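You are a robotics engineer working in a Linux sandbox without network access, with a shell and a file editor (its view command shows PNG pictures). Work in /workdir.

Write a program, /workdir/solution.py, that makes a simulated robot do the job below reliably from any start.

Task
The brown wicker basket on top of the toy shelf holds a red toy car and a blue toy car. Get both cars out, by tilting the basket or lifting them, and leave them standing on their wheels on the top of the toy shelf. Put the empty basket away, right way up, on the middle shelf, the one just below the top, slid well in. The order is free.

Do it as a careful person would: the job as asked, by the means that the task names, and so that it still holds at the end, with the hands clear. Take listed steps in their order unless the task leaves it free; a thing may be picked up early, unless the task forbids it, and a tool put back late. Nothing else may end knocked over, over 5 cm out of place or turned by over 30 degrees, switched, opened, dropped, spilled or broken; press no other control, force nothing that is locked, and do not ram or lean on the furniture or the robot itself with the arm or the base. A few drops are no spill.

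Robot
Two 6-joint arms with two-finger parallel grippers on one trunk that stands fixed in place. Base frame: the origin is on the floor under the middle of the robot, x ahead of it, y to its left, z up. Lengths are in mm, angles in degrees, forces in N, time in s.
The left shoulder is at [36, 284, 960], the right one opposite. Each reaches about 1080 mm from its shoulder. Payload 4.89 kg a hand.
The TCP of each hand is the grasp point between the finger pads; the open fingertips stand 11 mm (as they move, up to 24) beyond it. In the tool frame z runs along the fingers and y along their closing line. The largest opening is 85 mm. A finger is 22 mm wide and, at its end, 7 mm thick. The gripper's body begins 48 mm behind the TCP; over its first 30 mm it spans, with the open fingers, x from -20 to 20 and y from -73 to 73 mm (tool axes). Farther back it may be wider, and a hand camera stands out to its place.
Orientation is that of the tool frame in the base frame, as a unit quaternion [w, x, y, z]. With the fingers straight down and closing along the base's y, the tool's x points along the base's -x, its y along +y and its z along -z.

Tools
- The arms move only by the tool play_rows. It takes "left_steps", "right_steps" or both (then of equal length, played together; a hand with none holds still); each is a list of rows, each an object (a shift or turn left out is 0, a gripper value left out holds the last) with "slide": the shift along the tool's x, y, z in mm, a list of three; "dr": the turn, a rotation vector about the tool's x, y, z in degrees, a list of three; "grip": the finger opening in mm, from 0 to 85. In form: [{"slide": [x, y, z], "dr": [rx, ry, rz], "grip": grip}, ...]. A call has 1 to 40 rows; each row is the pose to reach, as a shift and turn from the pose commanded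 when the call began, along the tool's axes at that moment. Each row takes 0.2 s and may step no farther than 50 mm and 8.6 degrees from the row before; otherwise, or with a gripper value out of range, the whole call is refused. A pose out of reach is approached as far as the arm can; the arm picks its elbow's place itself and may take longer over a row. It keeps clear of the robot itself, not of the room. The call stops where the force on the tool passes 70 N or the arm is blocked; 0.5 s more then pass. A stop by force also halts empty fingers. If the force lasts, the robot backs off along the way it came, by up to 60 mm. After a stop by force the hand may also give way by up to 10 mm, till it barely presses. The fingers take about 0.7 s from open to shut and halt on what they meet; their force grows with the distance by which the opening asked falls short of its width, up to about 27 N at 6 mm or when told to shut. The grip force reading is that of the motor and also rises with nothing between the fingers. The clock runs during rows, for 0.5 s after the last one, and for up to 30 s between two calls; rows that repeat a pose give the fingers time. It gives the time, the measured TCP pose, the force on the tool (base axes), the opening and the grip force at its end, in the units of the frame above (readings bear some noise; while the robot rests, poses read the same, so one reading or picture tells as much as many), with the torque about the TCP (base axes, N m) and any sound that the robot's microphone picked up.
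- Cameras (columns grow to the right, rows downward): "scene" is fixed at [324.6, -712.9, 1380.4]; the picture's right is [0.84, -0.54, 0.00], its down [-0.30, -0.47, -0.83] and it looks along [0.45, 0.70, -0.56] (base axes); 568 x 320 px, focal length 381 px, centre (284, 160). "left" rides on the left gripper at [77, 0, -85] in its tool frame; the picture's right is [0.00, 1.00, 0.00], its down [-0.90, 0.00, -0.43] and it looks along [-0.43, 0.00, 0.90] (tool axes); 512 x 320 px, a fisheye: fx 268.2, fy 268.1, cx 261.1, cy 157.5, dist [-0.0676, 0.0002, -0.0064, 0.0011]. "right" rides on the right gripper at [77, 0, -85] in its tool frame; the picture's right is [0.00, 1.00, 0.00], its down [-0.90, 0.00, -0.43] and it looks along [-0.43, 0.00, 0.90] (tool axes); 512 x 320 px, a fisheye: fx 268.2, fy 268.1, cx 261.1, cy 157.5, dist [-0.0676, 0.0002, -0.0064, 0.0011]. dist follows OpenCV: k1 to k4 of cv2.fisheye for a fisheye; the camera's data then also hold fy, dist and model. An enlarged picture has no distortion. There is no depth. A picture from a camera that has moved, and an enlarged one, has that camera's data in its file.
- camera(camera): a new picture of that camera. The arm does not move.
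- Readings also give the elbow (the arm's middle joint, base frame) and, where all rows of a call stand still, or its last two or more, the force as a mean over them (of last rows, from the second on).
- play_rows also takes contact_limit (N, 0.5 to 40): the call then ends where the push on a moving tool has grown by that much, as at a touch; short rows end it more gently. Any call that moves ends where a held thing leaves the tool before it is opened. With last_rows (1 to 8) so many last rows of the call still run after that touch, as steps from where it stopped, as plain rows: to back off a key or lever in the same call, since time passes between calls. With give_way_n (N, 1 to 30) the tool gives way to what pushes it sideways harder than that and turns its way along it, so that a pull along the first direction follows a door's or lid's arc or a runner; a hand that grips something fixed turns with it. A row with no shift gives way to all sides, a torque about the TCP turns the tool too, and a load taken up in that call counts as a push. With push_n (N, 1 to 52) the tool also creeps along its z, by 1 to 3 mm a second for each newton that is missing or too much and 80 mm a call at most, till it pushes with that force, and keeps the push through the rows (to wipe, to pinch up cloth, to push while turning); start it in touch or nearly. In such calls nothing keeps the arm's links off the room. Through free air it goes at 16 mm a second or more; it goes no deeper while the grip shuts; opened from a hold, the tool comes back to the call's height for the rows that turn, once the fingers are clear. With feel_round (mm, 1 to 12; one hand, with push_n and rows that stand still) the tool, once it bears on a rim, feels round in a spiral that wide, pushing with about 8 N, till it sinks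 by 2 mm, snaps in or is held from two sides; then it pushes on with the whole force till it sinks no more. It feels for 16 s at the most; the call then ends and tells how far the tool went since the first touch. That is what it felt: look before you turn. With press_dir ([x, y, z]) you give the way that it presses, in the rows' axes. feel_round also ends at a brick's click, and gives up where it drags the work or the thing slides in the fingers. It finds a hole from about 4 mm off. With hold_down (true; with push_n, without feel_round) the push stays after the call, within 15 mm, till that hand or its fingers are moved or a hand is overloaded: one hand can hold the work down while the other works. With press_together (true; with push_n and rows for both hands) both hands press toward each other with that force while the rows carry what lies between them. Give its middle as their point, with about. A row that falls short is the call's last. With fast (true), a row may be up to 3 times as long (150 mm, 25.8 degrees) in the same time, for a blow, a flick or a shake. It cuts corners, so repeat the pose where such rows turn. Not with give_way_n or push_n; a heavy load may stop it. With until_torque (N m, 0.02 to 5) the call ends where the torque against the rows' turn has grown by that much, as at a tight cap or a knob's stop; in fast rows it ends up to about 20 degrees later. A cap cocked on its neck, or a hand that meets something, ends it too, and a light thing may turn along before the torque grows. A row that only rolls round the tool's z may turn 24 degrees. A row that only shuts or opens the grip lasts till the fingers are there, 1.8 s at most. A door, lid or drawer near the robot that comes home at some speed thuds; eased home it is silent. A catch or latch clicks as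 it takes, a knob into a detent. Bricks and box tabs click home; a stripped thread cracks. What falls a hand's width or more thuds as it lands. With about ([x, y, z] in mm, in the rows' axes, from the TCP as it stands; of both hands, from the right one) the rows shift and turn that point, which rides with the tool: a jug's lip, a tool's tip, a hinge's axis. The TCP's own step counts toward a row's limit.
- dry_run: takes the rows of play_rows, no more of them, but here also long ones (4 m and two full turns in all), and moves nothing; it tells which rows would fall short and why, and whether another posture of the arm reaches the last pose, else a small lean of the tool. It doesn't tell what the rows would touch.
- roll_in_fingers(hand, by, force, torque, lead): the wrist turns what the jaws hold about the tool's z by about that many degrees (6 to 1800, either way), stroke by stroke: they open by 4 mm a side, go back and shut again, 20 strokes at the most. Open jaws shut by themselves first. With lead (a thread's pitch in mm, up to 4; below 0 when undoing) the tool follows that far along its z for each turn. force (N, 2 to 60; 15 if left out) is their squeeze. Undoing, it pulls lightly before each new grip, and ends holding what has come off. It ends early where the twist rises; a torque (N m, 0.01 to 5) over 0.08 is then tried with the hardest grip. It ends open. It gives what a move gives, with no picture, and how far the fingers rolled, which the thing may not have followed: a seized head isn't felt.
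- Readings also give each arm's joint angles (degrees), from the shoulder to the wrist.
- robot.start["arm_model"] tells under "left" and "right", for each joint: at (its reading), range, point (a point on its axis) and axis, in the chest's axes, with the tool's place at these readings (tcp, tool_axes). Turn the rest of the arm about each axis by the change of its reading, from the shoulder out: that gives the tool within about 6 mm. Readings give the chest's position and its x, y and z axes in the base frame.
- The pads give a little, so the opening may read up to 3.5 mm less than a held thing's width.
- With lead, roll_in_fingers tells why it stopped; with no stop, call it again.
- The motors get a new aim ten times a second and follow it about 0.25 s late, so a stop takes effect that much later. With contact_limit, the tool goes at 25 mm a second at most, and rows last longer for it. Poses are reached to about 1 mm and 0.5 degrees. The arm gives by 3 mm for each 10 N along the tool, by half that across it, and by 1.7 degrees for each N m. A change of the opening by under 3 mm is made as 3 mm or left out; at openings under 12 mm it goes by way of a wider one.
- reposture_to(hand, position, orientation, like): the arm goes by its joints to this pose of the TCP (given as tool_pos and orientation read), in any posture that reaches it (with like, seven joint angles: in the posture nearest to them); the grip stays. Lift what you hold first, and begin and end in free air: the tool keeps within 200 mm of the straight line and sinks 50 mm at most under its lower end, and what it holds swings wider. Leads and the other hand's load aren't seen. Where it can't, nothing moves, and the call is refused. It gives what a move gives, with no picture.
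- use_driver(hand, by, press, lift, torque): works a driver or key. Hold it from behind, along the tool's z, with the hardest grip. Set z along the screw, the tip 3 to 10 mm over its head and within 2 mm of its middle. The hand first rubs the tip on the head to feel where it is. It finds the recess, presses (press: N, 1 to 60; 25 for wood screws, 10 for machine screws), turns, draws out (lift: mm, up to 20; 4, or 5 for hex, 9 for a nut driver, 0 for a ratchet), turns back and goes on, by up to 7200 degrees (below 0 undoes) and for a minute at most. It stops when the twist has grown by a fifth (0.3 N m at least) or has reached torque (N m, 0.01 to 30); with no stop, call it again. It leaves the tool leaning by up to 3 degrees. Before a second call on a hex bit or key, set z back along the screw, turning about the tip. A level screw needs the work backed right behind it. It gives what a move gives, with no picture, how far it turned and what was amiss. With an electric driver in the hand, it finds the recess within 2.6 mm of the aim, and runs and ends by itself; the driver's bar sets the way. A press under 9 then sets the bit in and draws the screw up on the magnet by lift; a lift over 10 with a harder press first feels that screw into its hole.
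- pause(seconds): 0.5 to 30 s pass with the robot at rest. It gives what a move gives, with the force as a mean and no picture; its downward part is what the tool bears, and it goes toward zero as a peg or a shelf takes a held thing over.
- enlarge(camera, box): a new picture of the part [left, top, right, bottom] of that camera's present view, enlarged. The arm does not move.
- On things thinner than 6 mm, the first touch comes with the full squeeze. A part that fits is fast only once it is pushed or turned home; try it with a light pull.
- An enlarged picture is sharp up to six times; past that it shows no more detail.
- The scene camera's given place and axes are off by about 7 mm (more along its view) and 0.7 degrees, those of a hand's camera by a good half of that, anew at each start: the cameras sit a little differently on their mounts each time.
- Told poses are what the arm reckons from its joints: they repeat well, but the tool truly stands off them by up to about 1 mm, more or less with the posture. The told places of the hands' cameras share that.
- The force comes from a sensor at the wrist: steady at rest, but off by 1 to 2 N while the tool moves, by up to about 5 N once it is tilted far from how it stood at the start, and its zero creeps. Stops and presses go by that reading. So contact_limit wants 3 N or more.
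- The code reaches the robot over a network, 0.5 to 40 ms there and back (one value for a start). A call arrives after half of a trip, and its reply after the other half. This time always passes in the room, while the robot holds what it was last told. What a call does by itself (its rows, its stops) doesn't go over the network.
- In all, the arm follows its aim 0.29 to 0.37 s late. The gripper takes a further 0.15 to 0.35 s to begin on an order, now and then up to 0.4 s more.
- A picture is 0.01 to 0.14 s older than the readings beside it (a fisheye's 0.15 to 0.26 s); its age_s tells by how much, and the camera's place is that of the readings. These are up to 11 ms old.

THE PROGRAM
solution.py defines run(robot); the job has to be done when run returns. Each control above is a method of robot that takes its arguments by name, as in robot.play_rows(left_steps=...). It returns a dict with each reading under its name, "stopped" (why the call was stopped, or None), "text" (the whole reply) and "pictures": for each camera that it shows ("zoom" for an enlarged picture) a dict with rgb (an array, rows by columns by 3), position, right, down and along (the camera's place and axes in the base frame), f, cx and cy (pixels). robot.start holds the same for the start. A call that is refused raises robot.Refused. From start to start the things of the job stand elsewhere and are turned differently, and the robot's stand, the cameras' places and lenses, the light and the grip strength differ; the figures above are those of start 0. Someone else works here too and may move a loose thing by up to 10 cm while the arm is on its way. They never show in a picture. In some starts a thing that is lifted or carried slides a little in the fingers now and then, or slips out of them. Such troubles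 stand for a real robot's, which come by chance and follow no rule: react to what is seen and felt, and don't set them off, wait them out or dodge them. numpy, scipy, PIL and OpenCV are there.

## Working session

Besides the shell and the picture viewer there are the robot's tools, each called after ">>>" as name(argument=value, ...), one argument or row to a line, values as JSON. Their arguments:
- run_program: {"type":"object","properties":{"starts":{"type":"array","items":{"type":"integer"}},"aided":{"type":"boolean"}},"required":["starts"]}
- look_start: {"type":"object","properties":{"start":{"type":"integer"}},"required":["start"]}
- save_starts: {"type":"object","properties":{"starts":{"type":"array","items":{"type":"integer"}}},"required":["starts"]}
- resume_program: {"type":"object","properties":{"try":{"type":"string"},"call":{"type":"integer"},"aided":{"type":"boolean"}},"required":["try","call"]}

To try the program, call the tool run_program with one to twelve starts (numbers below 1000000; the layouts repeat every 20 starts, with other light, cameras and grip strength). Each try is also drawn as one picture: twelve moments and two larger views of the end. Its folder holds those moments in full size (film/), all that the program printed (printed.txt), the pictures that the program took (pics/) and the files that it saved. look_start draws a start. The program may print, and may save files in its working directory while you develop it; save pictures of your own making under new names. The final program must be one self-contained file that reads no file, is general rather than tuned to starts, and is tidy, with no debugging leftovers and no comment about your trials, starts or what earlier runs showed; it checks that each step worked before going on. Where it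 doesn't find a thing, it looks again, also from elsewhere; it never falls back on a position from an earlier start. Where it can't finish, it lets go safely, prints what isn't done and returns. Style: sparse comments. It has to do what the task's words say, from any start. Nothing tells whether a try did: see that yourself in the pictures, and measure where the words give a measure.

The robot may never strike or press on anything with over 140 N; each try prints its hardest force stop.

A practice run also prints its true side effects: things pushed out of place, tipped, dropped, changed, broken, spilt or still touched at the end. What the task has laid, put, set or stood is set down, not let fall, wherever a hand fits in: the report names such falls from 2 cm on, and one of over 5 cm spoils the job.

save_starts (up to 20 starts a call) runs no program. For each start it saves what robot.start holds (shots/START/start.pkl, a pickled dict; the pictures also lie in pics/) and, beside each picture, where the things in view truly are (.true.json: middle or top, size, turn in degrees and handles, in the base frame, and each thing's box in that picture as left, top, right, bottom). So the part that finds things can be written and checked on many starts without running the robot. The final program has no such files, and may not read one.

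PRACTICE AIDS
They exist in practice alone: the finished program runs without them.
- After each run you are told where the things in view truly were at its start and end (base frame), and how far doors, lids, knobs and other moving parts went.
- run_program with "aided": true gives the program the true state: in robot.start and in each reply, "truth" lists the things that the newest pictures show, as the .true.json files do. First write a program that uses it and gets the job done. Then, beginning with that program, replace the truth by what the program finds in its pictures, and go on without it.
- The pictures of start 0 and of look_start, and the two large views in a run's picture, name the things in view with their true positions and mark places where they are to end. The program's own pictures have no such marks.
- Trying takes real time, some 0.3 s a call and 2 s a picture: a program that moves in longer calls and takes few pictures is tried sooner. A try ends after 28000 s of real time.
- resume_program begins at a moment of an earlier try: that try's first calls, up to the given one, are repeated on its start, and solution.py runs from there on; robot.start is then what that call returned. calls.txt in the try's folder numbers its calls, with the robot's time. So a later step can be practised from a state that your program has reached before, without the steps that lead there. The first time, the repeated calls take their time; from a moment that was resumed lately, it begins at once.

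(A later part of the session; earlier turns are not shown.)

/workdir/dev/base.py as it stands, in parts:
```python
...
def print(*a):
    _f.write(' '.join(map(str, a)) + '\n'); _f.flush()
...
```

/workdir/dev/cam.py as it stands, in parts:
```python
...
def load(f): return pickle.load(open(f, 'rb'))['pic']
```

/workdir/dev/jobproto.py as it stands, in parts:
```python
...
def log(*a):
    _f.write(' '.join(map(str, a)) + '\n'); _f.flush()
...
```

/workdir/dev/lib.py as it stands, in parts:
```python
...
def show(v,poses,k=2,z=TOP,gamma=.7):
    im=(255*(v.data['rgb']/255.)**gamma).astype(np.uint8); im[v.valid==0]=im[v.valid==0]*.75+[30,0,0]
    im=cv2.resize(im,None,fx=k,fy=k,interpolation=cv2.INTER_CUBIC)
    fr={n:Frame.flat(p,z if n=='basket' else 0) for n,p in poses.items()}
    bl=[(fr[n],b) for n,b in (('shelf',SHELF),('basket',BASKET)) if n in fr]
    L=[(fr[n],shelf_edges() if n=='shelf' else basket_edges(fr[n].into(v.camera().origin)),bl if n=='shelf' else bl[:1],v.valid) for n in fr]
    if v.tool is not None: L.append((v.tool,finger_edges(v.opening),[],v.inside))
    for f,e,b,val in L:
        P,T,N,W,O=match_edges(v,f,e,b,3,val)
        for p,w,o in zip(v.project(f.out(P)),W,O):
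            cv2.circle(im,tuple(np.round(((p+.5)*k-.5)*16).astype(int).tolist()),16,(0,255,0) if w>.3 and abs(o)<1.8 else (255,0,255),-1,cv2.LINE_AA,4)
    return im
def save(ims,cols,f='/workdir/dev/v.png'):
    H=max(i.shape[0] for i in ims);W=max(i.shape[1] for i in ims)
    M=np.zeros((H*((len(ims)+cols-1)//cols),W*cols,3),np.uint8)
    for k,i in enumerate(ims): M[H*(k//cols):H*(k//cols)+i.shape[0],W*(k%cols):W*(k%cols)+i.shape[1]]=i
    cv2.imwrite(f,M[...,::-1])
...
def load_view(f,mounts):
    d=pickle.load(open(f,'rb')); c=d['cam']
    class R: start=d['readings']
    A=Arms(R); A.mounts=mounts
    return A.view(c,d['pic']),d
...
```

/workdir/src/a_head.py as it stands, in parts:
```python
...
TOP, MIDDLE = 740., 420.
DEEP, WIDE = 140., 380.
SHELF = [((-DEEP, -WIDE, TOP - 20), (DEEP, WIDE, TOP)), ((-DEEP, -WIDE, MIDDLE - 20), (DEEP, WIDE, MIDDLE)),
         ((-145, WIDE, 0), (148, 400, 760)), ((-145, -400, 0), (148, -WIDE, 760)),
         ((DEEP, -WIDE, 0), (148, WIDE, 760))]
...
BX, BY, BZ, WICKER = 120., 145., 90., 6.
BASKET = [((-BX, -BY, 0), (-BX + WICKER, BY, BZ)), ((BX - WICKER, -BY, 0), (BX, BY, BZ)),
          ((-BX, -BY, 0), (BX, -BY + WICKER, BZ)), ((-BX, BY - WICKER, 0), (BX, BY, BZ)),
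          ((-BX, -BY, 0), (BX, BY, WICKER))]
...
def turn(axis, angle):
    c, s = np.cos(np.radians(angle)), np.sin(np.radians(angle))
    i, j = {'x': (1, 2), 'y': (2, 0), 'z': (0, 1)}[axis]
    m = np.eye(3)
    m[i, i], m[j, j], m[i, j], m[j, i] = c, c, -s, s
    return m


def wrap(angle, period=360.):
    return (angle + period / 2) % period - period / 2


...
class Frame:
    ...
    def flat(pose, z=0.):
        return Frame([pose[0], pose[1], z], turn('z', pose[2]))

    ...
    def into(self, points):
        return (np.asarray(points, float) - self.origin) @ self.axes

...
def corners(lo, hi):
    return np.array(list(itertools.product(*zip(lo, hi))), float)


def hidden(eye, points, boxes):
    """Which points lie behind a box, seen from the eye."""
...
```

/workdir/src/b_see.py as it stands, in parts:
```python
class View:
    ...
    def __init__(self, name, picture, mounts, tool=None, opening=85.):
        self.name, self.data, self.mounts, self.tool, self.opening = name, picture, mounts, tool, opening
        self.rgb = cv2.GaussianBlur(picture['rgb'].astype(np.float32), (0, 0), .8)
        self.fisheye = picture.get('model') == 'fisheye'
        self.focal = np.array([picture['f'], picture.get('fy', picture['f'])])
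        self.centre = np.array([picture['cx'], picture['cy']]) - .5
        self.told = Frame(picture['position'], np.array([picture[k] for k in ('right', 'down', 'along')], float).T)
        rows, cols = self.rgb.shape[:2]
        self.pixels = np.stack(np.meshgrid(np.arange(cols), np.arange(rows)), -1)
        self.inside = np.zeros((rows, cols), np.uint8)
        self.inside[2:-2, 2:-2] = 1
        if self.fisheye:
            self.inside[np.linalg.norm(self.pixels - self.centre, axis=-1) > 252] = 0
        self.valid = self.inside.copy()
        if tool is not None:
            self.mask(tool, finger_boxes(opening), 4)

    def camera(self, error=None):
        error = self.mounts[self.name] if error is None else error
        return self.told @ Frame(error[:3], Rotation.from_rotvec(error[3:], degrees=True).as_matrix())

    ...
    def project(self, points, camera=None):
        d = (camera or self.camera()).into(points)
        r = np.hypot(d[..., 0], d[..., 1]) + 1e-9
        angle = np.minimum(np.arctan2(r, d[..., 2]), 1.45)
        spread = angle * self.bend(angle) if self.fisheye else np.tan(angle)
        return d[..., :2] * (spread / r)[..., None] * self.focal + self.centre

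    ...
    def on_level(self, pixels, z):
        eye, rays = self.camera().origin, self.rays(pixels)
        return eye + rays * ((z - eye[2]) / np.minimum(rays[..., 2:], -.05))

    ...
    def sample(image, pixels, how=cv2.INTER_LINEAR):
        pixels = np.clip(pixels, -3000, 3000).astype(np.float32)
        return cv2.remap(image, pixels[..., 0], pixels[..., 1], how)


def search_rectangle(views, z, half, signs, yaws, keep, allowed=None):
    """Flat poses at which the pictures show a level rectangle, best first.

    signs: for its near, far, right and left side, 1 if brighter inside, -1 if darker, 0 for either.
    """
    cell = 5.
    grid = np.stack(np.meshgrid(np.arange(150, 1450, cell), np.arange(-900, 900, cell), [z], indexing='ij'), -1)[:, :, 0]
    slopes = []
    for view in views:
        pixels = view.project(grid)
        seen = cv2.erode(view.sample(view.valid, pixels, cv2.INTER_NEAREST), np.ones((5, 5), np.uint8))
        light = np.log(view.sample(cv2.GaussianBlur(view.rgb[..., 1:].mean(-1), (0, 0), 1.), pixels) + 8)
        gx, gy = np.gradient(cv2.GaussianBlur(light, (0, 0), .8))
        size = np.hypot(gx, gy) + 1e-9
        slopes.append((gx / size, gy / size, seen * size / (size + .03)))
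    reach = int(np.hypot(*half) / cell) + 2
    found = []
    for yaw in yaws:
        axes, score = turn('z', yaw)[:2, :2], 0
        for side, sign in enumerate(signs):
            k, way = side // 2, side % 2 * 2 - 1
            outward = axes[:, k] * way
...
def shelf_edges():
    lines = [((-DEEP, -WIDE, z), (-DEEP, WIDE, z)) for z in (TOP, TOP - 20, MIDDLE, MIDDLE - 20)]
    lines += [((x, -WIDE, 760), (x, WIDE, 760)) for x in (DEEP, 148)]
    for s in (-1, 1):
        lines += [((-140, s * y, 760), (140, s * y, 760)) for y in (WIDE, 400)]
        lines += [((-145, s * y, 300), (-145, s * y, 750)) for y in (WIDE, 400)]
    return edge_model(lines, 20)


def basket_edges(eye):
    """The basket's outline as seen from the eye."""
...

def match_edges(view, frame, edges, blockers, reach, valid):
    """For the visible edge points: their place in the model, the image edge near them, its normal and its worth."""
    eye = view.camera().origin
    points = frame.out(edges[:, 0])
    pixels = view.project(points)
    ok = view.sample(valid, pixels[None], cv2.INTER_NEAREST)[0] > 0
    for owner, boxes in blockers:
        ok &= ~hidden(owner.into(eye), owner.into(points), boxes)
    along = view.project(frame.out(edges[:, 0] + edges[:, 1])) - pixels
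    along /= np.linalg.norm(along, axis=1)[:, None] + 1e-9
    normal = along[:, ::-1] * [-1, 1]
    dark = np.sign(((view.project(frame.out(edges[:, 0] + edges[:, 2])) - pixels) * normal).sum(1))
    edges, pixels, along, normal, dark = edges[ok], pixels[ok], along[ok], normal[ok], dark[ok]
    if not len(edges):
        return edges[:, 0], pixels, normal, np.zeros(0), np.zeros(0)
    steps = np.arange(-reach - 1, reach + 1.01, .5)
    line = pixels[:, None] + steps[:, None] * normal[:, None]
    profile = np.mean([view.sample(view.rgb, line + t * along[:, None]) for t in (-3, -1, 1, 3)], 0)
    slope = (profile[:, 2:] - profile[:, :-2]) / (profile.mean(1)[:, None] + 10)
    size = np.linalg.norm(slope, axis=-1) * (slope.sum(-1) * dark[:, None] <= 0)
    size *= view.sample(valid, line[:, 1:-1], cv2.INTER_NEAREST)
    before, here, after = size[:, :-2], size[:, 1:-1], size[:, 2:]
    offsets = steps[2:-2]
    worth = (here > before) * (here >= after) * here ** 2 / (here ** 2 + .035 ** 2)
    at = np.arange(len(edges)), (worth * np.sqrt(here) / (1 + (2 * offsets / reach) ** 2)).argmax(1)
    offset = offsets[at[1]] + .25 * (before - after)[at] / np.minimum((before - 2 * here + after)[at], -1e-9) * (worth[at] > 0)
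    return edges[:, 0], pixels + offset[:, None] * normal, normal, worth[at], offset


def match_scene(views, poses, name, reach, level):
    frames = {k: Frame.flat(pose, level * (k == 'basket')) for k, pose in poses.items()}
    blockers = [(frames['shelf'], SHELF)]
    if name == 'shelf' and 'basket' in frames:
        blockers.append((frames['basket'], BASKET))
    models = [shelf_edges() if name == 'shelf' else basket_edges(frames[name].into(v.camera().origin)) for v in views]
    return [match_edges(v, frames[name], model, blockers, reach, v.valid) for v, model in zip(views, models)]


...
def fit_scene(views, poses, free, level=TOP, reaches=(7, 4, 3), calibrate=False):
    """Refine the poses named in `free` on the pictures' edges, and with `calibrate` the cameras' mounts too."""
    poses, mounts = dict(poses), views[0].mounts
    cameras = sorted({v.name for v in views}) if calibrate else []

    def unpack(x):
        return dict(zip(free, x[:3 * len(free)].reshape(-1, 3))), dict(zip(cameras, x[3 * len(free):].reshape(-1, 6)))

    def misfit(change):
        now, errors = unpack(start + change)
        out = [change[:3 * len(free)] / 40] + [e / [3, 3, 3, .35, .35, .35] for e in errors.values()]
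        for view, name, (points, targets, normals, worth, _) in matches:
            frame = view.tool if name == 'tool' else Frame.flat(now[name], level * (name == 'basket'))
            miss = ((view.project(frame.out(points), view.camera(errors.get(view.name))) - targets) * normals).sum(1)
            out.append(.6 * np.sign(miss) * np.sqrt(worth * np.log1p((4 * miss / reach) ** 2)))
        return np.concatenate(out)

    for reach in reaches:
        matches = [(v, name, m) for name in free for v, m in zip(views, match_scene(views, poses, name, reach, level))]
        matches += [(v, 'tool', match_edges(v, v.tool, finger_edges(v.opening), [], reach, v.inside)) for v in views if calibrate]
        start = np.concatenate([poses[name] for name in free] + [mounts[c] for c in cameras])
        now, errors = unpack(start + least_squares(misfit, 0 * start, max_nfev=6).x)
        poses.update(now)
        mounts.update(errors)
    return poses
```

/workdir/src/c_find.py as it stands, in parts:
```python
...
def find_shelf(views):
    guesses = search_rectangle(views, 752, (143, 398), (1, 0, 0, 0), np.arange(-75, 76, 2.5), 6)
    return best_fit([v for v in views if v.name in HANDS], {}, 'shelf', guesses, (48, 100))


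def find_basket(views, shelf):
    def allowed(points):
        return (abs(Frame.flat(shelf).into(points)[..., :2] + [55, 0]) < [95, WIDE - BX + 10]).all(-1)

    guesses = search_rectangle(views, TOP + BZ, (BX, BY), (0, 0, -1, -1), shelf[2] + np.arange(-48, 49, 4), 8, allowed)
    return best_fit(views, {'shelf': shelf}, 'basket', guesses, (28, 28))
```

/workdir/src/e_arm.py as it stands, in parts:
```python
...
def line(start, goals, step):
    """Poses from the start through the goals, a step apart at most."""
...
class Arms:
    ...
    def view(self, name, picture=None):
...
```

View /workdir/dev/v.png

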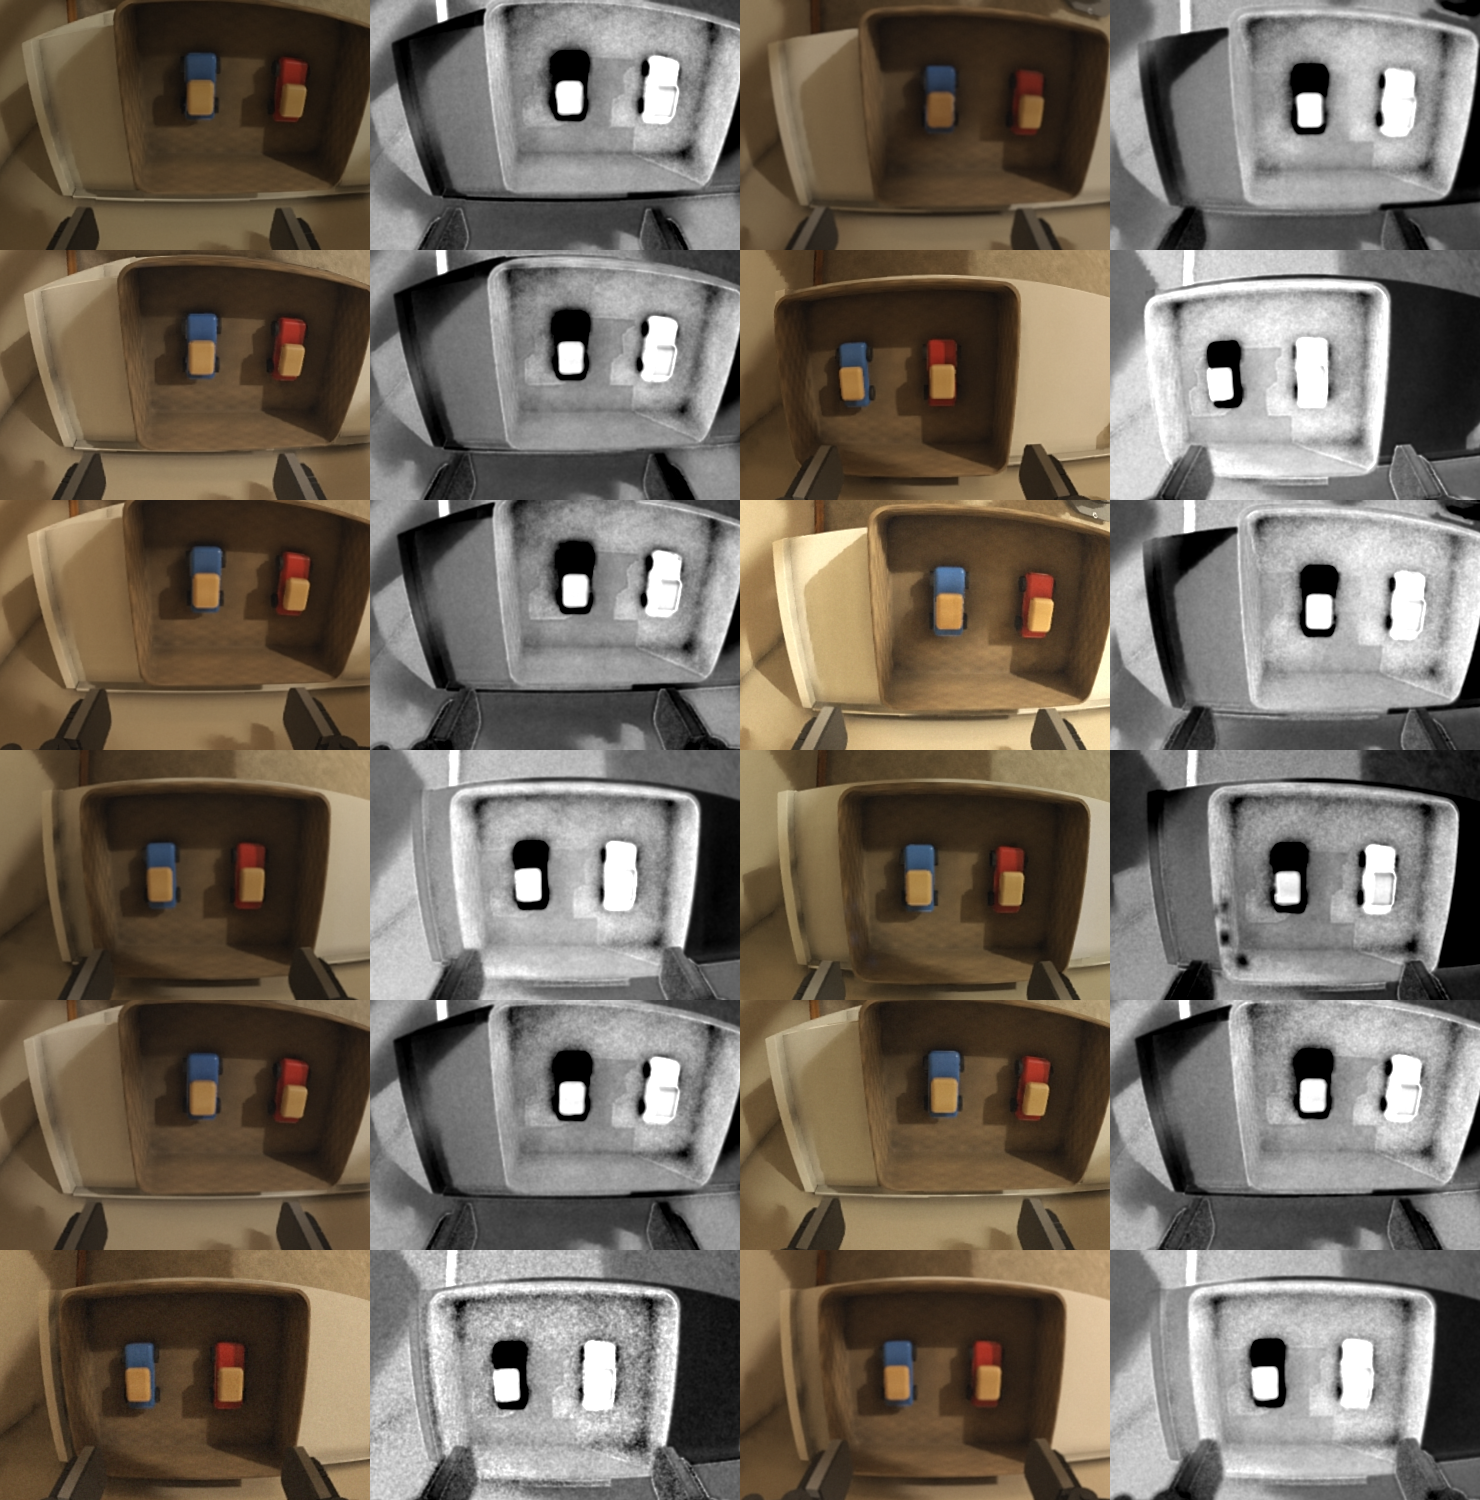

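```bash
cd /workdir; python3 - <<'E'
p='/workdir/src/b_see.py'; s=open(p).read()
s=s.replace('''        self.rgb = cv2.GaussianBlur(picture['rgb'].astype(np.float32), (0, 0), .8)
''','''        self.colour = np.log(cv2.GaussianBlur(picture['rgb'].astype(np.float32), (0, 0), .8) + 4)
        self.light, self.cool = self.colour.mean(-1), 2 * (self.colour[..., 2] - self.colour[..., 0])
''').replace("rows, cols = self.rgb.shape[:2]","rows, cols = self.light.shape")
s=s.replace('''def search_rectangle(views, z, half, signs, yaws, keep, allowed=None):
    """Flat poses at which the pictures show a level rectangle, best first.

    signs: for its near, far, right and left side, 1 if brighter inside, -1 if darker, 0 for either.
''','''def search_rectangle(views, images, z, half, signs, yaws, keep, allowed=None):
    """Flat poses at which the images show a level rectangle, best first.

    signs: for its near, far, right and left side, 1 if brighter inside, -1 if darker, 0 for either.
''')
s=s.replace("    for view in views:\n        pixels = view.project(grid)","    for view, image in zip(views, images):\n        pixels = view.project(grid)")
s=s.replace('''        light = np.log(view.sample(cv2.GaussianBlur(view.rgb[..., 1:].mean(-1), (0, 0), 1.), pixels) + 8)
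        gx, gy = np.gradient(cv2.GaussianBlur(light, (0, 0), .8))
''','''        gx, gy = np.gradient(cv2.GaussianBlur(view.sample(cv2.GaussianBlur(image, (0, 0), 1.), pixels), (0, 0), .8))
''')
s=s.replace('''    lines = [((-DEEP, -WIDE, z), (-DEEP, WIDE, z)) for z in (TOP, TOP - 20, MIDDLE, MIDDLE - 20)]
    lines += [((x, -WIDE, 760), (x, WIDE, 760)) for x in (DEEP, 148)]
    for s in (-1, 1):
        lines += [((-140, s * y, 760), (140, s * y, 760)) for y in (WIDE, 400)]
        lines += [((-145, s * y, 300), (-145, s * y, 750)) for y in (WIDE, 400)]
''','''    lines = [((-DEEP, -WIDE, z), (-DEEP, WIDE, z)) for z in (TOP, TOP - 20, MIDDLE, MIDDLE - 20)]
    lines += [((x, -WIDE, 760), (x, WIDE, 760), (way, 0, 0)) for x, way in ((DEEP, -1), (148, 1))]
    for s, (y, way) in itertools.product((-1, 1), ((WIDE, -1), (400, 1))):
        lines += [((-140, s * y, 760), (140, s * y, 760), (0, s * way, 0)), ((-145, s * y, 450), (-145, s * y, 750))]
''')
s=s.replace("def match_edges(view, frame, edges, blockers, reach, valid):","def match_edges(view, image, frame, edges, blockers, reach, valid):")
s=s.replace('''    profile = np.mean([view.sample(view.rgb, line + t * along[:, None]) for t in (-3, -1, 1, 3)], 0)
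    slope = (profile[:, 2:] - profile[:, :-2]) / (profile.mean(1)[:, None] + 10)
    size = np.linalg.norm(slope, axis=-1) * (slope.sum(-1) * dark[:, None] <= 0)
    size *= view.sample(valid, line[:, 1:-1], cv2.INTER_NEAREST)
''','''    profile = np.mean([view.sample(image, line + t * along[:, None]) for t in (-3, -1, 1, 3)], 0)
    slope = profile[:, 2:] - profile[:, :-2]
    size = abs(slope) * (slope * dark[:, None] <= 0) * view.sample(valid, line[:, 1:-1], cv2.INTER_NEAREST)
''').replace("here ** 2 + .035 ** 2","here ** 2 + .025 ** 2")
s=s.replace('''    blockers = [(frames['shelf'], SHELF)]
    if name == 'shelf' and 'basket' in frames:
        blockers.append((frames['basket'], BASKET))
    models = [shelf_edges() if name == 'shelf' else basket_edges(frames[name].into(v.camera().origin)) for v in views]
    return [match_edges(v, frames[name], model, blockers, reach, v.valid) for v, model in zip(views, models)]
''','''    frame, blockers = frames[name], [(frames['shelf'], SHELF)]
    if name == 'basket':
        return [match_edges(v, v.cool, frame, basket_edges(frame.into(v.camera().origin)), blockers, reach, v.valid) for v in views]
    blockers += [(frames['basket'], BASKET)] if 'basket' in frames else []
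    return [match_edges(v, v.light, frame, shelf_edges(), blockers, reach, v.valid) for v in views]
''').replace("match_edges(v, v.tool, finger_edges","match_edges(v, v.light, v.tool, finger_edges")
open(p,'w').write(s)
p='/workdir/src/c_find.py'; s=open(p).read()
s=s.replace("search_rectangle(views, 752,","search_rectangle(views, [v.light for v in views], 752,")
s=s.replace("guesses = search_rectangle(views, TOP + BZ, (BX, BY), (0, 0, -1, -1), shelf[2] + np.arange(-48, 49, 4), 8, allowed)","yaws = shelf[2] + np.arange(-48, 49, 4)\n    guesses = search_rectangle(views, [v.cool for v in views], TOP + BZ, (BX, BY), (-1,) * 4, yaws, 6, allowed)")
open(p,'w').write(s)
p='/workdir/dev/lib.py'; s=open(p).read()
s=s.replace("bl if n=='shelf' else bl[:1],v.valid) for n in fr]","bl if n=='shelf' else bl[:1],v.valid,v.light if n=='shelf' else v.cool) for n in fr]").replace("[],v.inside))","[],v.inside,v.light))").replace("for f,e,b,val in L:","for f,e,b,val,img in L:").replace("match_edges(v,f,e,b,3,val)","match_edges(v,img,f,e,b,3,val)")
open(p,'w').write(s)
E
sed -i "/print('     ',m1/d" dev/t13.py; python3 dev/t13.py
```

```text
start0 [-2.3 -5.8 -0.4] 0.63 [-3.8 -2.6 -0.4] 0.60 [ 1.2 -0.5 -0.1] 0.72 | [-0.3 -0.5  0.2] [ 2.9  0.9 -0.2] | [-0.8  0.   0.5] 0.72 | [ 1.5  1.4 -0.1] 0.62 [-1.   3.5  0. ] 0.49 6
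start1 [-0.3  1.9  0.3] 0.60 [ 0.4 -0.7  0.3] 0.62 [4.6 3.6 0.9] 0.75 | [-0.1 -0.6  0.5] [4.6 2.  0.6] | [2.7 2.7 0.5] 0.72 | [2.6 4.7 1. ] 0.59 [ 0.1 -1.9  0.7] 0.44 6
start11 [-1.5 -3.2 -0.2] 0.67 [-3.7 -4.8 -0.5] 0.65 [2.2 0.5 0.5] 0.79 | [-3.  -3.6 -0.4] [1.9 0.8 0.1] | [-0.2  0.5  0.5] 0.72 | [-1.3 -0.1  0.1] 0.78 [-0.7  1.2  0.4] 0.36 5
start15 [-3.9 -0.7  0.3] 0.72 [ 0.  -0.4  0. ] 0.71 [ 3.6 -1.2 -0.9] 0.77 | [-0.2 -0.6  0. ] [ 1.7 -1.6 -0.1] | [ 1.1 -0.5  0.4] 0.74 | [1.6 0.2 0.1] 0.82 [ 0.9 -0.   0.1] 0.71 5
start16 [ -7.3 -10.3  -1.1] 0.59 [-1.9 -0.2  0. ] 0.51 [4.8 5.  0.1] 0.74 | [-1.5 -0.   0.1] [ 4.   3.8 -0.1] | [2.9 4.  0.1] 0.68 | [1.8 2.9 0. ] 0.64 [0.7 5.1 1.1] 0.33 6
start21 [ 2.5 -0.2  0.7] 0.61 [-1.4 -0.3  0. ] 0.66 [3.6 4.6 0.1] 0.84 | [-1.1  0.5  0.1] [3.5 4.8 0.2] | [ 0.1  3.  -0. ] 0.77 | [0.  3.2 1.2] 0.57 [ 7.6  0.9 -0.5] 0.22 6
start29 [-0.6  1.8  0.1] 0.59 [ 1.4 -0.8 -0.1] 0.59 [ 4.9 -1.  -0.8] 0.75 | [ 1.3 -0.1 -0. ] [ 3.  -0.6 -0.2] | [ 0.3 -1.6 -0.2] 0.76 | [ 0.8 -0.2 -0.4] 0.70 [ 1.1 14.5  0.2] 0.44 6
start3 [ 1.9 -0.1  0.1] 0.69 [ 0.3 -0.8  0. ] 0.65 [ 4.9 -1.4 -0.6] 0.77 | [ 0.5 -1.1 -0.1] [ 4.1 -1.5 -0.6] | [-2.2 -0.2 -0.6] 0.76 | [ 1.2  1.  -0.3] 0.78 [1.7 1.7 0.2] 0.48 6
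start36 [-4.9 -5.7 -0.5] 0.59 [-1.1 -0.8  0.4] 0.58 [3.9 2.9 0.6] 0.76 | [-2.1 -1.1  0.1] [1.8 1.8 0.1] | [ 0.  -1.9 -0.3] 0.71 | [-1.2 -0.1  0.1] 0.76 [ 3.8 -0.3  0.2] 0.27 5
start38 [ 0.  -2.3  0.1] 0.64 [ 0.5 -1.1  0.3] 0.61 [6.5 2.7 0.3] 0.78 | [-0.  -1.   0.2] [ 5.7  2.3 -0. ] | [ 0.1 -0.3  0.4] 0.70 | [ 0.9  0.8 -0.2] 0.79 [4.2 0.6 1.5] 0.25 5
start7 [ 0.3  0.1 -0.3] 0.64 [ 1.4 -0.3 -0.2] 0.63 [ 2.1  0.4 -0.4] 0.74 | [ 1.2  0.1 -0.2] [ 2.4 -0.7 -0.3] | [ 2.6 -0.  -0.5] 0.72 | [ 1.3  0.5 -0.1] 0.80 [ 0.8  0.5 -0.1] 0.61 6
start9 [-1.1 -1.2  0.1] 0.63 [ 1.3 -0.1  0.1] 0.62 [ 4.7 -0.4 -0.8] 0.73 | [ 1.  -0.1  0.1] [ 3.5 -1.3  0. ] | [0.3 1.2 0.6] 0.69 | [ 1.   0.4 -0.2] 0.63 [2.  2.1 1. ] 0.40 6
```

```bash
cd /workdir; cat > dev/t16.py <<'E'
exec(open('dev/lib.py').read())
ims=[]
for run in sorted(glob.glob('runs/012_*')):
    m,p=pickle.load(open(f'{run}/cal.pk','rb'))
    out=[]
    for f in ('v00','v04','v01'):
        v,d=load_view(f'{run}/{f}.pkl',m)
        C=v.colour; rg=C[...,0]-C[...,1]; gb=C[...,1]-C[...,2]
        def at(P): 
            px=v.project(np.array(P,float)); return np.array([v.sample(a,px[None,None])[0,0] for a in (rg,gb,v.light)])
        S=Frame.flat(p['shelf'])
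        if f=='v01':
            b=[t for t in d['truth'] if 'block' in t['name']][0]; px=v.project(np.array(b['centre'],float)+[0,0,20]).astype(int)
            ims.append(cv2.resize(d['pic']['rgb'][px[1]-30:px[1]+30,px[0]-30:px[0]+30],None,fx=3,fy=3))
            w=np.s_[px[1]-12:px[1]+12,px[0]-12:px[0]+12]; k=np.argmin(gb[w]); out+=['letter',np.array([rg[w].ravel()[k],gb[w].ravel()[k]]),'top',at(S.out([0,100,740]))[:2]]
            continue
        cars=[t for t in d['truth'] if 'car' in t['name']]
        for c in cars[:2 if f=='v00' else 1]:
            c0=np.array(c['centre'],float); out+=[at(c0+S.axes@[-28,0,6])[:2]]
        out+=['cab',at(c0+S.axes@[14,0,20])[:2],'floor',at(c0+S.axes@[-70,0,-20])[:2]]
    np.set_printoptions(precision=2)
    print(run[9:],*out)
save(ims,6)
E
python3 dev/t16.py
```

```text
start0 [1.12 0.33] [-0.26 -0.27] cab [0.27 0.59] floor [0.28 0.36] [1.16 0.35] cab [0.27 0.6 ] floor [0.3  0.38] letter [ 0.45 -0.17] top [0.11 0.21]
start1 [1.03 0.28] [-0.26 -0.29] cab [0.35 0.56] floor [0.29 0.35] [1.11 0.31] cab [0.29 0.56] floor [0.31 0.37] letter [ 0.43 -0.31] top [0.06 0.16]
start11 [1.1  0.27] [-0.27 -0.32] cab [0.28 0.51] floor [0.26 0.36] [1.18 0.31] cab [0.28 0.55] floor [0.3  0.35] letter [ 0.44 -0.3 ] top [0.1  0.15]
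start15 [1.16 0.31] [-0.25 -0.23] cab [0.3  0.62] floor [0.33 0.42] [1.11 0.37] cab [0.38 0.67] floor [0.35 0.46] letter [ 0.52 -0.33] top [0.12 0.23]
start16 [1.14 0.33] [-0.22 -0.26] cab [0.32 0.59] floor [0.3  0.39] [1.21 0.36] cab [0.3  0.61] floor [0.34 0.43] letter [ 0.41 -0.18] top [0.08 0.18]
start21 [1.01 0.34] [-0.28 -0.26] cab [0.3 0.6] floor [0.27 0.39] [1.07 0.35] cab [0.25 0.55] floor [0.29 0.45] letter [ 0.46 -0.24] top [0.11 0.19]
start29 [1.1  0.29] [-0.29 -0.28] cab [0.29 0.56] floor [0.27 0.36] [1.13 0.31] cab [0.39 0.64] floor [0.31 0.39] letter [ 0.53 -0.35] top [0.15 0.21]
start3 [1.04 0.33] [-0.33 -0.28] cab [0.24 0.57] floor [0.27 0.41] [1.03 0.37] cab [0.33 0.66] floor [0.29 0.44] letter [ 0.44 -0.31] top [0.07 0.11]
start36 [1.11 0.25] [-0.25 -0.34] cab [0.27 0.52] floor [0.27 0.32] [1.13 0.29] cab [0.28 0.51] floor [0.32 0.29] letter [ 0.42 -0.14] top [0.11 0.19]
start38 [1.08 0.32] [-0.26 -0.27] cab [0.25 0.56] floor [0.27 0.42] [1.11 0.35] cab [0.24 0.56] floor [0.29 0.39] letter [ 0.45 -0.15] top [0.1 0.2]
start7 [1.13 0.35] [-0.24 -0.25] cab [0.32 0.59] floor [0.31 0.38] [1.15 0.34] cab [0.41 0.65] floor [0.36 0.43] letter [ 0.47 -0.36] top [0.09 0.21]
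start9 [1.14 0.3 ] [-0.25 -0.27] cab [0.32 0.57] floor [0.31 0.38] [1.2  0.32] cab [0.41 0.65] floor [0.34 0.44] letter [ 0.36 -0.46] top [-0.01  0.12]
```

View /workdir/dev/v.png

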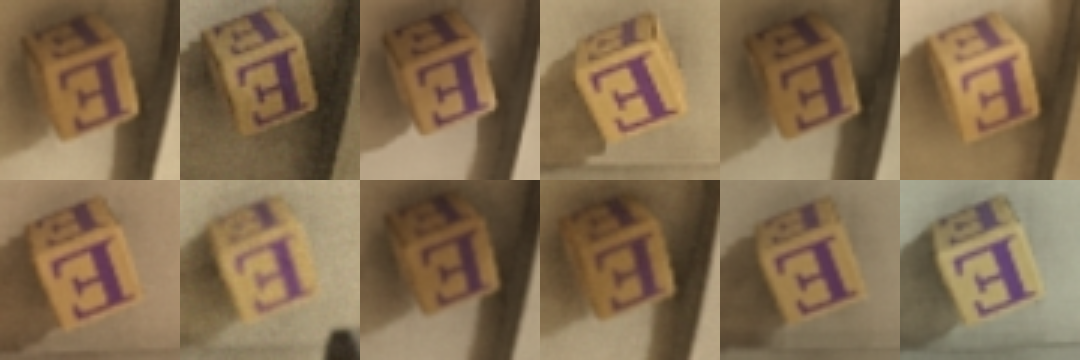

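```bash
cd /workdir; cat > src/d_cars.py <<'E'


def rounded(lo, hi, r):
    middle, half = (np.array(hi) + lo) / 2, (np.array(hi) - lo) / 2
    return np.concatenate([middle + corners(-h, h) for h in half - r * (1 - np.eye(3))] + [middle + corners(-half, half) * (1 - .42 * r / half)])


def wheel(x, side):
    return [(x + 12 * np.cos(a), side * y, -8 + 12 * np.sin(a)) for a in np.arange(16) * np.pi / 8 for y in (19, 25)]


# A car's frame has its origin in the middle of its extent, x toward the bonnet and z up.
CAR_PARTS = np.array([rounded((-45, -19, -14), (45, 19, 6), 5), rounded((-37, -15.5, 3), (8, 15.5, 20), 5)]
                     + [wheel(x, side) for side in (-1, 1) for x in (-28, 28)])
CAR = [((-45, -25, -20), (45, 25, 6)), ((-37, -16, 6), (8, 16, 20))]
RESTS = (0, 115, -115, 180, 90, -90)


def resting(pose, roll, level):
    axes = turn('z', pose[2]) @ turn('x', roll)
    return Frame([pose[0], pose[1], level - (CAR_PARTS @ axes[2]).min()], axes)


def paint(view, colour):
    """For each pixel, how surely it has this colour, from -1 to 1."""
    a, b = view.colour[..., 0] - view.colour[..., 1], view.colour[..., 1] - view.colour[..., 2]
    margin = {'red': np.minimum(a - .4 * b - .52, b), 'blue': np.minimum(-a - b - .12, .1 - a),
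              'violet': np.minimum.reduce([a - b - .3, a - .15, .02 - b])}[colour]
    return np.clip(margin / .12, -1, 1) * view.valid


def draw_car(view, camera, car, corner, shape):
    """Where the car's painted body shows in a part of the picture."""
    eye = car.into(camera.origin)
    outlines = np.round((view.project(car.out(CAR_PARTS), camera) - corner) * 16).astype(np.int32)
    in_front = [0, eye[2] > 6] + [eye[1] < -19] * 2 + [eye[1] > 19] * 2
    image = np.zeros(shape, np.uint8)
    for k in np.flatnonzero([1] + in_front[1:]):
        cv2.fillConvexPoly(image, cv2.convexHull(outlines[k]), 0 if k else 255, cv2.LINE_AA, 4)
    return image


def find_car(view, colour, shelf, basket):
    """The frame of the car of this colour, on the shelf's top or in the basket, or None."""
    camera, places = view.camera(), view.on_level(view.pixels, TOP + 25)
    allowed = (abs(shelf.into(places)[..., :2]) < [DEEP + 30, WIDE + 20]).all(-1)
    if basket is not None:
        allowed |= (abs(basket.into(places)[..., :2]) < [BX, BY]).all(-1)
    sure = paint(view, colour) * allowed
    area = (np.linalg.norm(places - camera.origin, axis=-1) / view.focal[0]) ** 2
    n, labels = cv2.connectedComponents(cv2.dilate((sure > .5).astype(np.uint8), np.ones((9, 9), np.uint8)))
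    sizes = np.bincount(labels[sure > .5], area[sure > .5], n)
    if sizes.max() < 350:
        return None
    blob = (labels == sizes.argmax()) & (sure > .5)
    middle = np.average(places[blob], 0, area[blob])
    around = view.pixels[(np.linalg.norm(places - middle, axis=-1) < 85) & (view.inside > 0)]
    corner = around.min(0)
    part = np.s_[corner[1]:around[:, 1].max() + 1, corner[0]:around[:, 0].max() + 1]
    sure, level = sure[part].astype(np.float32), TOP
    if basket is not None:
        level += WICKER * (abs(basket.into(middle)[:2]) < [BX, BY]).all()
        behind = hidden(basket.into(camera.origin), basket.into(places[part].reshape(-1, 3)), BASKET[:4])
        sure[behind.reshape(sure.shape) & (sure < 0)] = 0
    total = 255 * sure[sure > 0].sum()

    def agreement(pose, roll):
        return float(draw_car(view, camera, resting(pose, roll, level), corner, sure.shape).ravel() @ sure.ravel()) / total

    def climb(pose, roll, steps):
        score = agreement(pose, roll)
        for step in steps:
            for _ in range(8):
                tried = [pose + step * move for move in np.r_[np.eye(3), -np.eye(3)] * [1, 1, 2]]
                better, other = max(((agreement(p, roll), p) for p in tried), key=lambda t: t[0])
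                if better <= score:
                    break
                score, pose = better, other
        return score + .03 * (roll == 0), pose, roll

    fits = []
    for roll in RESTS:
        guesses = [np.r_[(middle - turn('z', yaw) @ [15 * (roll == 0), 0, 0])[:2], yaw] for yaw in range(0, 360, 20)]
        fits += [climb(pose, roll, (5,)) for pose in sorted(guesses, key=lambda p: -agreement(p, roll))[:3]]
    fits = [climb(pose, roll, (2.5, 1, .5)) for _, pose, roll in sorted(fits, key=lambda f: -f[0])[:5]]
    score, pose, roll = max(fits, key=lambda f: f[0])
    view.fits = fits
    return resting(pose, roll, level) if score > .4 else None


def find_clutter(view, shelf):
    """Boxes, in the shelf's frame, round the letter block on the shelf's top."""
    places = shelf.into(view.on_level(view.pixels, TOP + 32))
    seen = (paint(view, 'violet') > .5) & (abs(places[..., :2]) < [DEEP + 10, WIDE + 10]).all(-1)
    seen &= cv2.dilate((np.maximum(paint(view, 'red'), paint(view, 'blue')) > .9).astype(np.uint8), np.ones((5, 5), np.uint8)) == 0
    if seen.sum() < 12:
        return []
    x, y, _ = np.median(places[seen], 0)
    return [((x - 32, y - 32, TOP), (x + 32, y + 32, TOP + 42))]
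E
cat > dev/t17.py <<'E'
exec(open('dev/lib.py').read())
E={}
for run in sorted(glob.glob('runs/012_*')):
    m,p=pickle.load(open(f'{run}/cal.pk','rb')); S=Frame.flat(p['shelf']); B=Frame.flat(p['basket'],TOP)
    for f in sorted(glob.glob(f'{run}/v*.pkl')):
        v,d=load_view(f,m)
        if d['cam']=='scene': continue
        cars=[t for t in d['truth'] if 'car' in t['name']]
        blk=[t for t in d['truth'] if 'block' in t['name']]; cl=find_clutter(v,S)
        if cl: E.setdefault((d['tag'],d['cam'],'block'),[]).append(np.r_[(np.mean(cl[0],0)-S.into(blk[0]['centre']))[:2],0,0,0,0] if blk else [99]*6)
        for col in ('red','blue'):
            t=time.time(); c=find_car(v,col,S,B); t=time.time()-t
            if c is None: E.setdefault((d['tag'],d['cam'],col),[]); continue
            if not cars: continue
            tr=min(cars,key=lambda t:np.linalg.norm(c.origin-t['centre']))
            e=S.axes.T@(c.origin-tr['centre']); sc=max(x[0] for x in v.fits); oth=max([x[0] for x in v.fits if x[2]!=0]+[0])
            E.setdefault((d['tag'],d['cam'],col),[]).append([e[0],e[1],wrap(c.yaw-tr['yaw']+90),100*sc,100*(sc-oth),t])
for k,e in E.items():
    e=np.array(e); print(k,len(e),*((e.mean(0),e.std(0),'max',abs(e[:,:3]).max(0),'min',e[:,3:5].min(0)) if len(e) else ()))
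E
python3 dev/t17.py
```

```text
('over', 'right', 'red') 12 [-0.9  0.2  1.2 75.  37.8  0.1] [1.1 1.1 0.7 5.1 7.4 0. ] max [2.6 2.3 2. ] min [61.6 18.2]
('over', 'right', 'blue') 12 [-4.   0.2 -8.9 66.5 19.5  0.1] [ 6.5  1.8 24.2  4.9  9.2  0. ] max [25.2  3.2 89. ] min [53.6  0. ]
('over', 'left', 'block') 12 [1.4 9.2 0.  0.  0.  0. ] [2.3 1.6 0.  0.  0.  0. ] max [ 3.5 11.6  0. ] min [0. 0.]
('over', 'left', 'red') 12 [-3.2  4.8 -8.9 73.  21.3  0.1] [ 6.4  9.7 28.7  4.8 10.1  0. ] max [ 24.1  36.6 104. ] min [61.1  0. ]
('over', 'left', 'blue') 12 [-0.4  2.9 -4.3 64.6 30.7  0.1] [1.3 1.8 1.6 3.1 2.3 0. ] max [2.7 6.3 8. ] min [58.  27.3]
('hover', 'right', 'red') 36 [ 0.2  0.1  0.7 77.5 31.4  0.1] [1.4 1.5 0.8 4.4 8.8 0. ] max [4.8 4.1 2. ] min [66.6 15.9]
('hover', 'right', 'blue') 36 [-3.7 -0.3 -4.9 69.5 19.4  0.1] [11.   1.7 31.4  9.7 13.1  0. ] max [34.3  4.1 93. ] min [52.7  0. ]
('near', 'right', 'red') 24 [ 0.9  0.  -0.3 81.5 40.8  0.1] [0.9 1.5 2.1 1.6 5.5 0. ] max [2.6 4.  5. ] min [78.6 31.5]
('near', 'right', 'blue') 24 [ 0.9 -0.2 -2.2 78.7 39.1  0.1] [1.4 1.2 1.6 5.4 9.  0. ] max [3.1 2.7 5. ] min [67.  20.1]
('deep', 'right', 'red') 12 [ 1.3 -1.  -2.1 91.  45.6  0.2] [ 1.   1.4  2.   1.4 11.1  0. ] max [3.9 3.3 5. ] min [88.7 18.7]
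('deep', 'right', 'blue') 12 [ -5.6  -4.7 -18.5  69.3  29.3   0.1] [15.8 12.1 35.2 11.  12.8  0. ] max [ 44.7  36.5 103. ] min [48.  0.]
('over2', 'right', 'red') 12 [-3.8  0.6  0.  74.1 35.7  0.1] [1.1 0.9 0.4 3.1 4.6 0. ] max [5.5 2.2 1. ] min [70.6 29.3]
('over2', 'right', 'blue') 12 [-13.8   3.3 -39.6  63.9  17.1   0.1] [11.2  1.5 46.  10.2 15.2  0. ] max [28.3  6.1 96. ] min [51.1  0. ]
('bhover', 'right', 'red') 8 [-3.   1.2 25.3 85.5 28.5  0.1] [ 1.8  2.  57.4  2.7  6.4  0. ] max [  4.8   4.1 177. ] min [79.2 21. ]
('bhover', 'right', 'blue') 11 [-0.   1.4  0.8 62.3 29.4  0.1] [ 2.   1.8  0.7 11.9  8.6  0. ] max [4.  3.9 2. ] min [41.8 14.4]
('bhover', 'left', 'block') 10 [-37.  -21.2   0.    0.    0.    0. ] [4.8 3.5 0.  0.  0.  0. ] max [44.4 25.3  0. ] min [0. 0.]
('bhover', 'left', 'red') 12 [ 0.2 -0.1 -0.3 85.4 37.6  0.1] [2.6 0.9 0.8 8.5 9.1 0. ] max [3.8 2.  2. ] min [66.7 22.5]
('bhover', 'left', 'blue') 10 [-1.2  1.9 -3.2 70.9 45.8  0.1] [ 2.9  2.   1.9 14.5  6.3  0. ] max [6.6 5.  5. ] min [41.8 33.9]
('bdeep', 'right', 'red') 0
('bdeep', 'right', 'blue') 3 [-12.   15.5  26.7  56.9  18.    0.2] [17.6 18.2 37.7 10.3 12.8  0. ] max [36.9 41.2 80. ] min [46.4  0. ]
('bdeep', 'left', 'block') 10 [-53.6 -40.9   0.    0.    0.    0. ] [12.8 13.7  0.   0.   0.   0. ] max [70.1 59.2  0. ] min [0. 0.]
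('bdeep', 'left', 'red') 5 [ -8.2  -4.9  16.2 101.2   2.4   0.1] [10.3  8.6 83.7  1.2  1.2  0. ] max [ 22.3  21.9 170. ] min [99.3  0. ]
('bdeep', 'left', 'blue') 4 [-4.7  5.2 -8.  78.7 31.8  0.1] [3.5 2.1 1.4 6.1 7.7 0. ] max [ 7.2  7.5 10. ] min [71.6 23.6]
```

```bash
cd /workdir; cat >> dev/lib.py <<'E'
def car_crop(v,c,col,size=230,extra=()):
    px=v.project(c.out(CAR_PARTS)); lo=px.reshape(-1,2).min(0); hi=px.reshape(-1,2).max(0); mid=(lo+hi)/2; h=(hi-lo).max()*.65; k=size/(2*h)
    M=np.array([[k,0,size/2-k*mid[0]],[0,k,size/2-k*mid[1]]])
    ims=[]
    for j,im in enumerate([(255*(v.data['rgb']/255.)**.7).astype(np.uint8)]+[np.repeat(((np.clip(x,-1,1)+1)*127).astype(np.uint8)[...,None],3,2) for x in (paint(v,col),*extra)]):
        im=cv2.warpAffine(im,M,(size,size),flags=cv2.INTER_CUBIC)
        for q in px: cv2.polylines(im,[cv2.convexHull(np.round((q@M[:,:2].T+M[:,2])*16).astype(np.int32))],True,(0,255,0),1,cv2.LINE_AA,4)
        ims.append(im)
    return np.hstack(ims)
E
cat > dev/t18.py <<'E'
exec(open('dev/lib.py').read())
ims=[]
for run in ['runs/012_start%d'%i for i in (1,7,15,21)]:
    m,p=pickle.load(open(f'{run}/cal.pk','rb')); S=Frame.flat(p['shelf']); B=Frame.flat(p['basket'],TOP)
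    for f,k in (('v00',1),('v03',1),('v07',1),('v05',0)):
        v,d=load_view(f'{run}/{f}.pkl',m); t=[t for t in d['truth'] if 'car' in t['name']][k]
        b=v.colour[...,1]-v.colour[...,2]
        ims.append(car_crop(v,resting([*t['centre'][:2],t['yaw']-90],0,746),('red','blue')[k],190,[(b-.48)/.15]))
save([ims[i] for i in range(16) if i%4!=1],3)
E
python3 dev/t18.py
```

```text
(no output)
```

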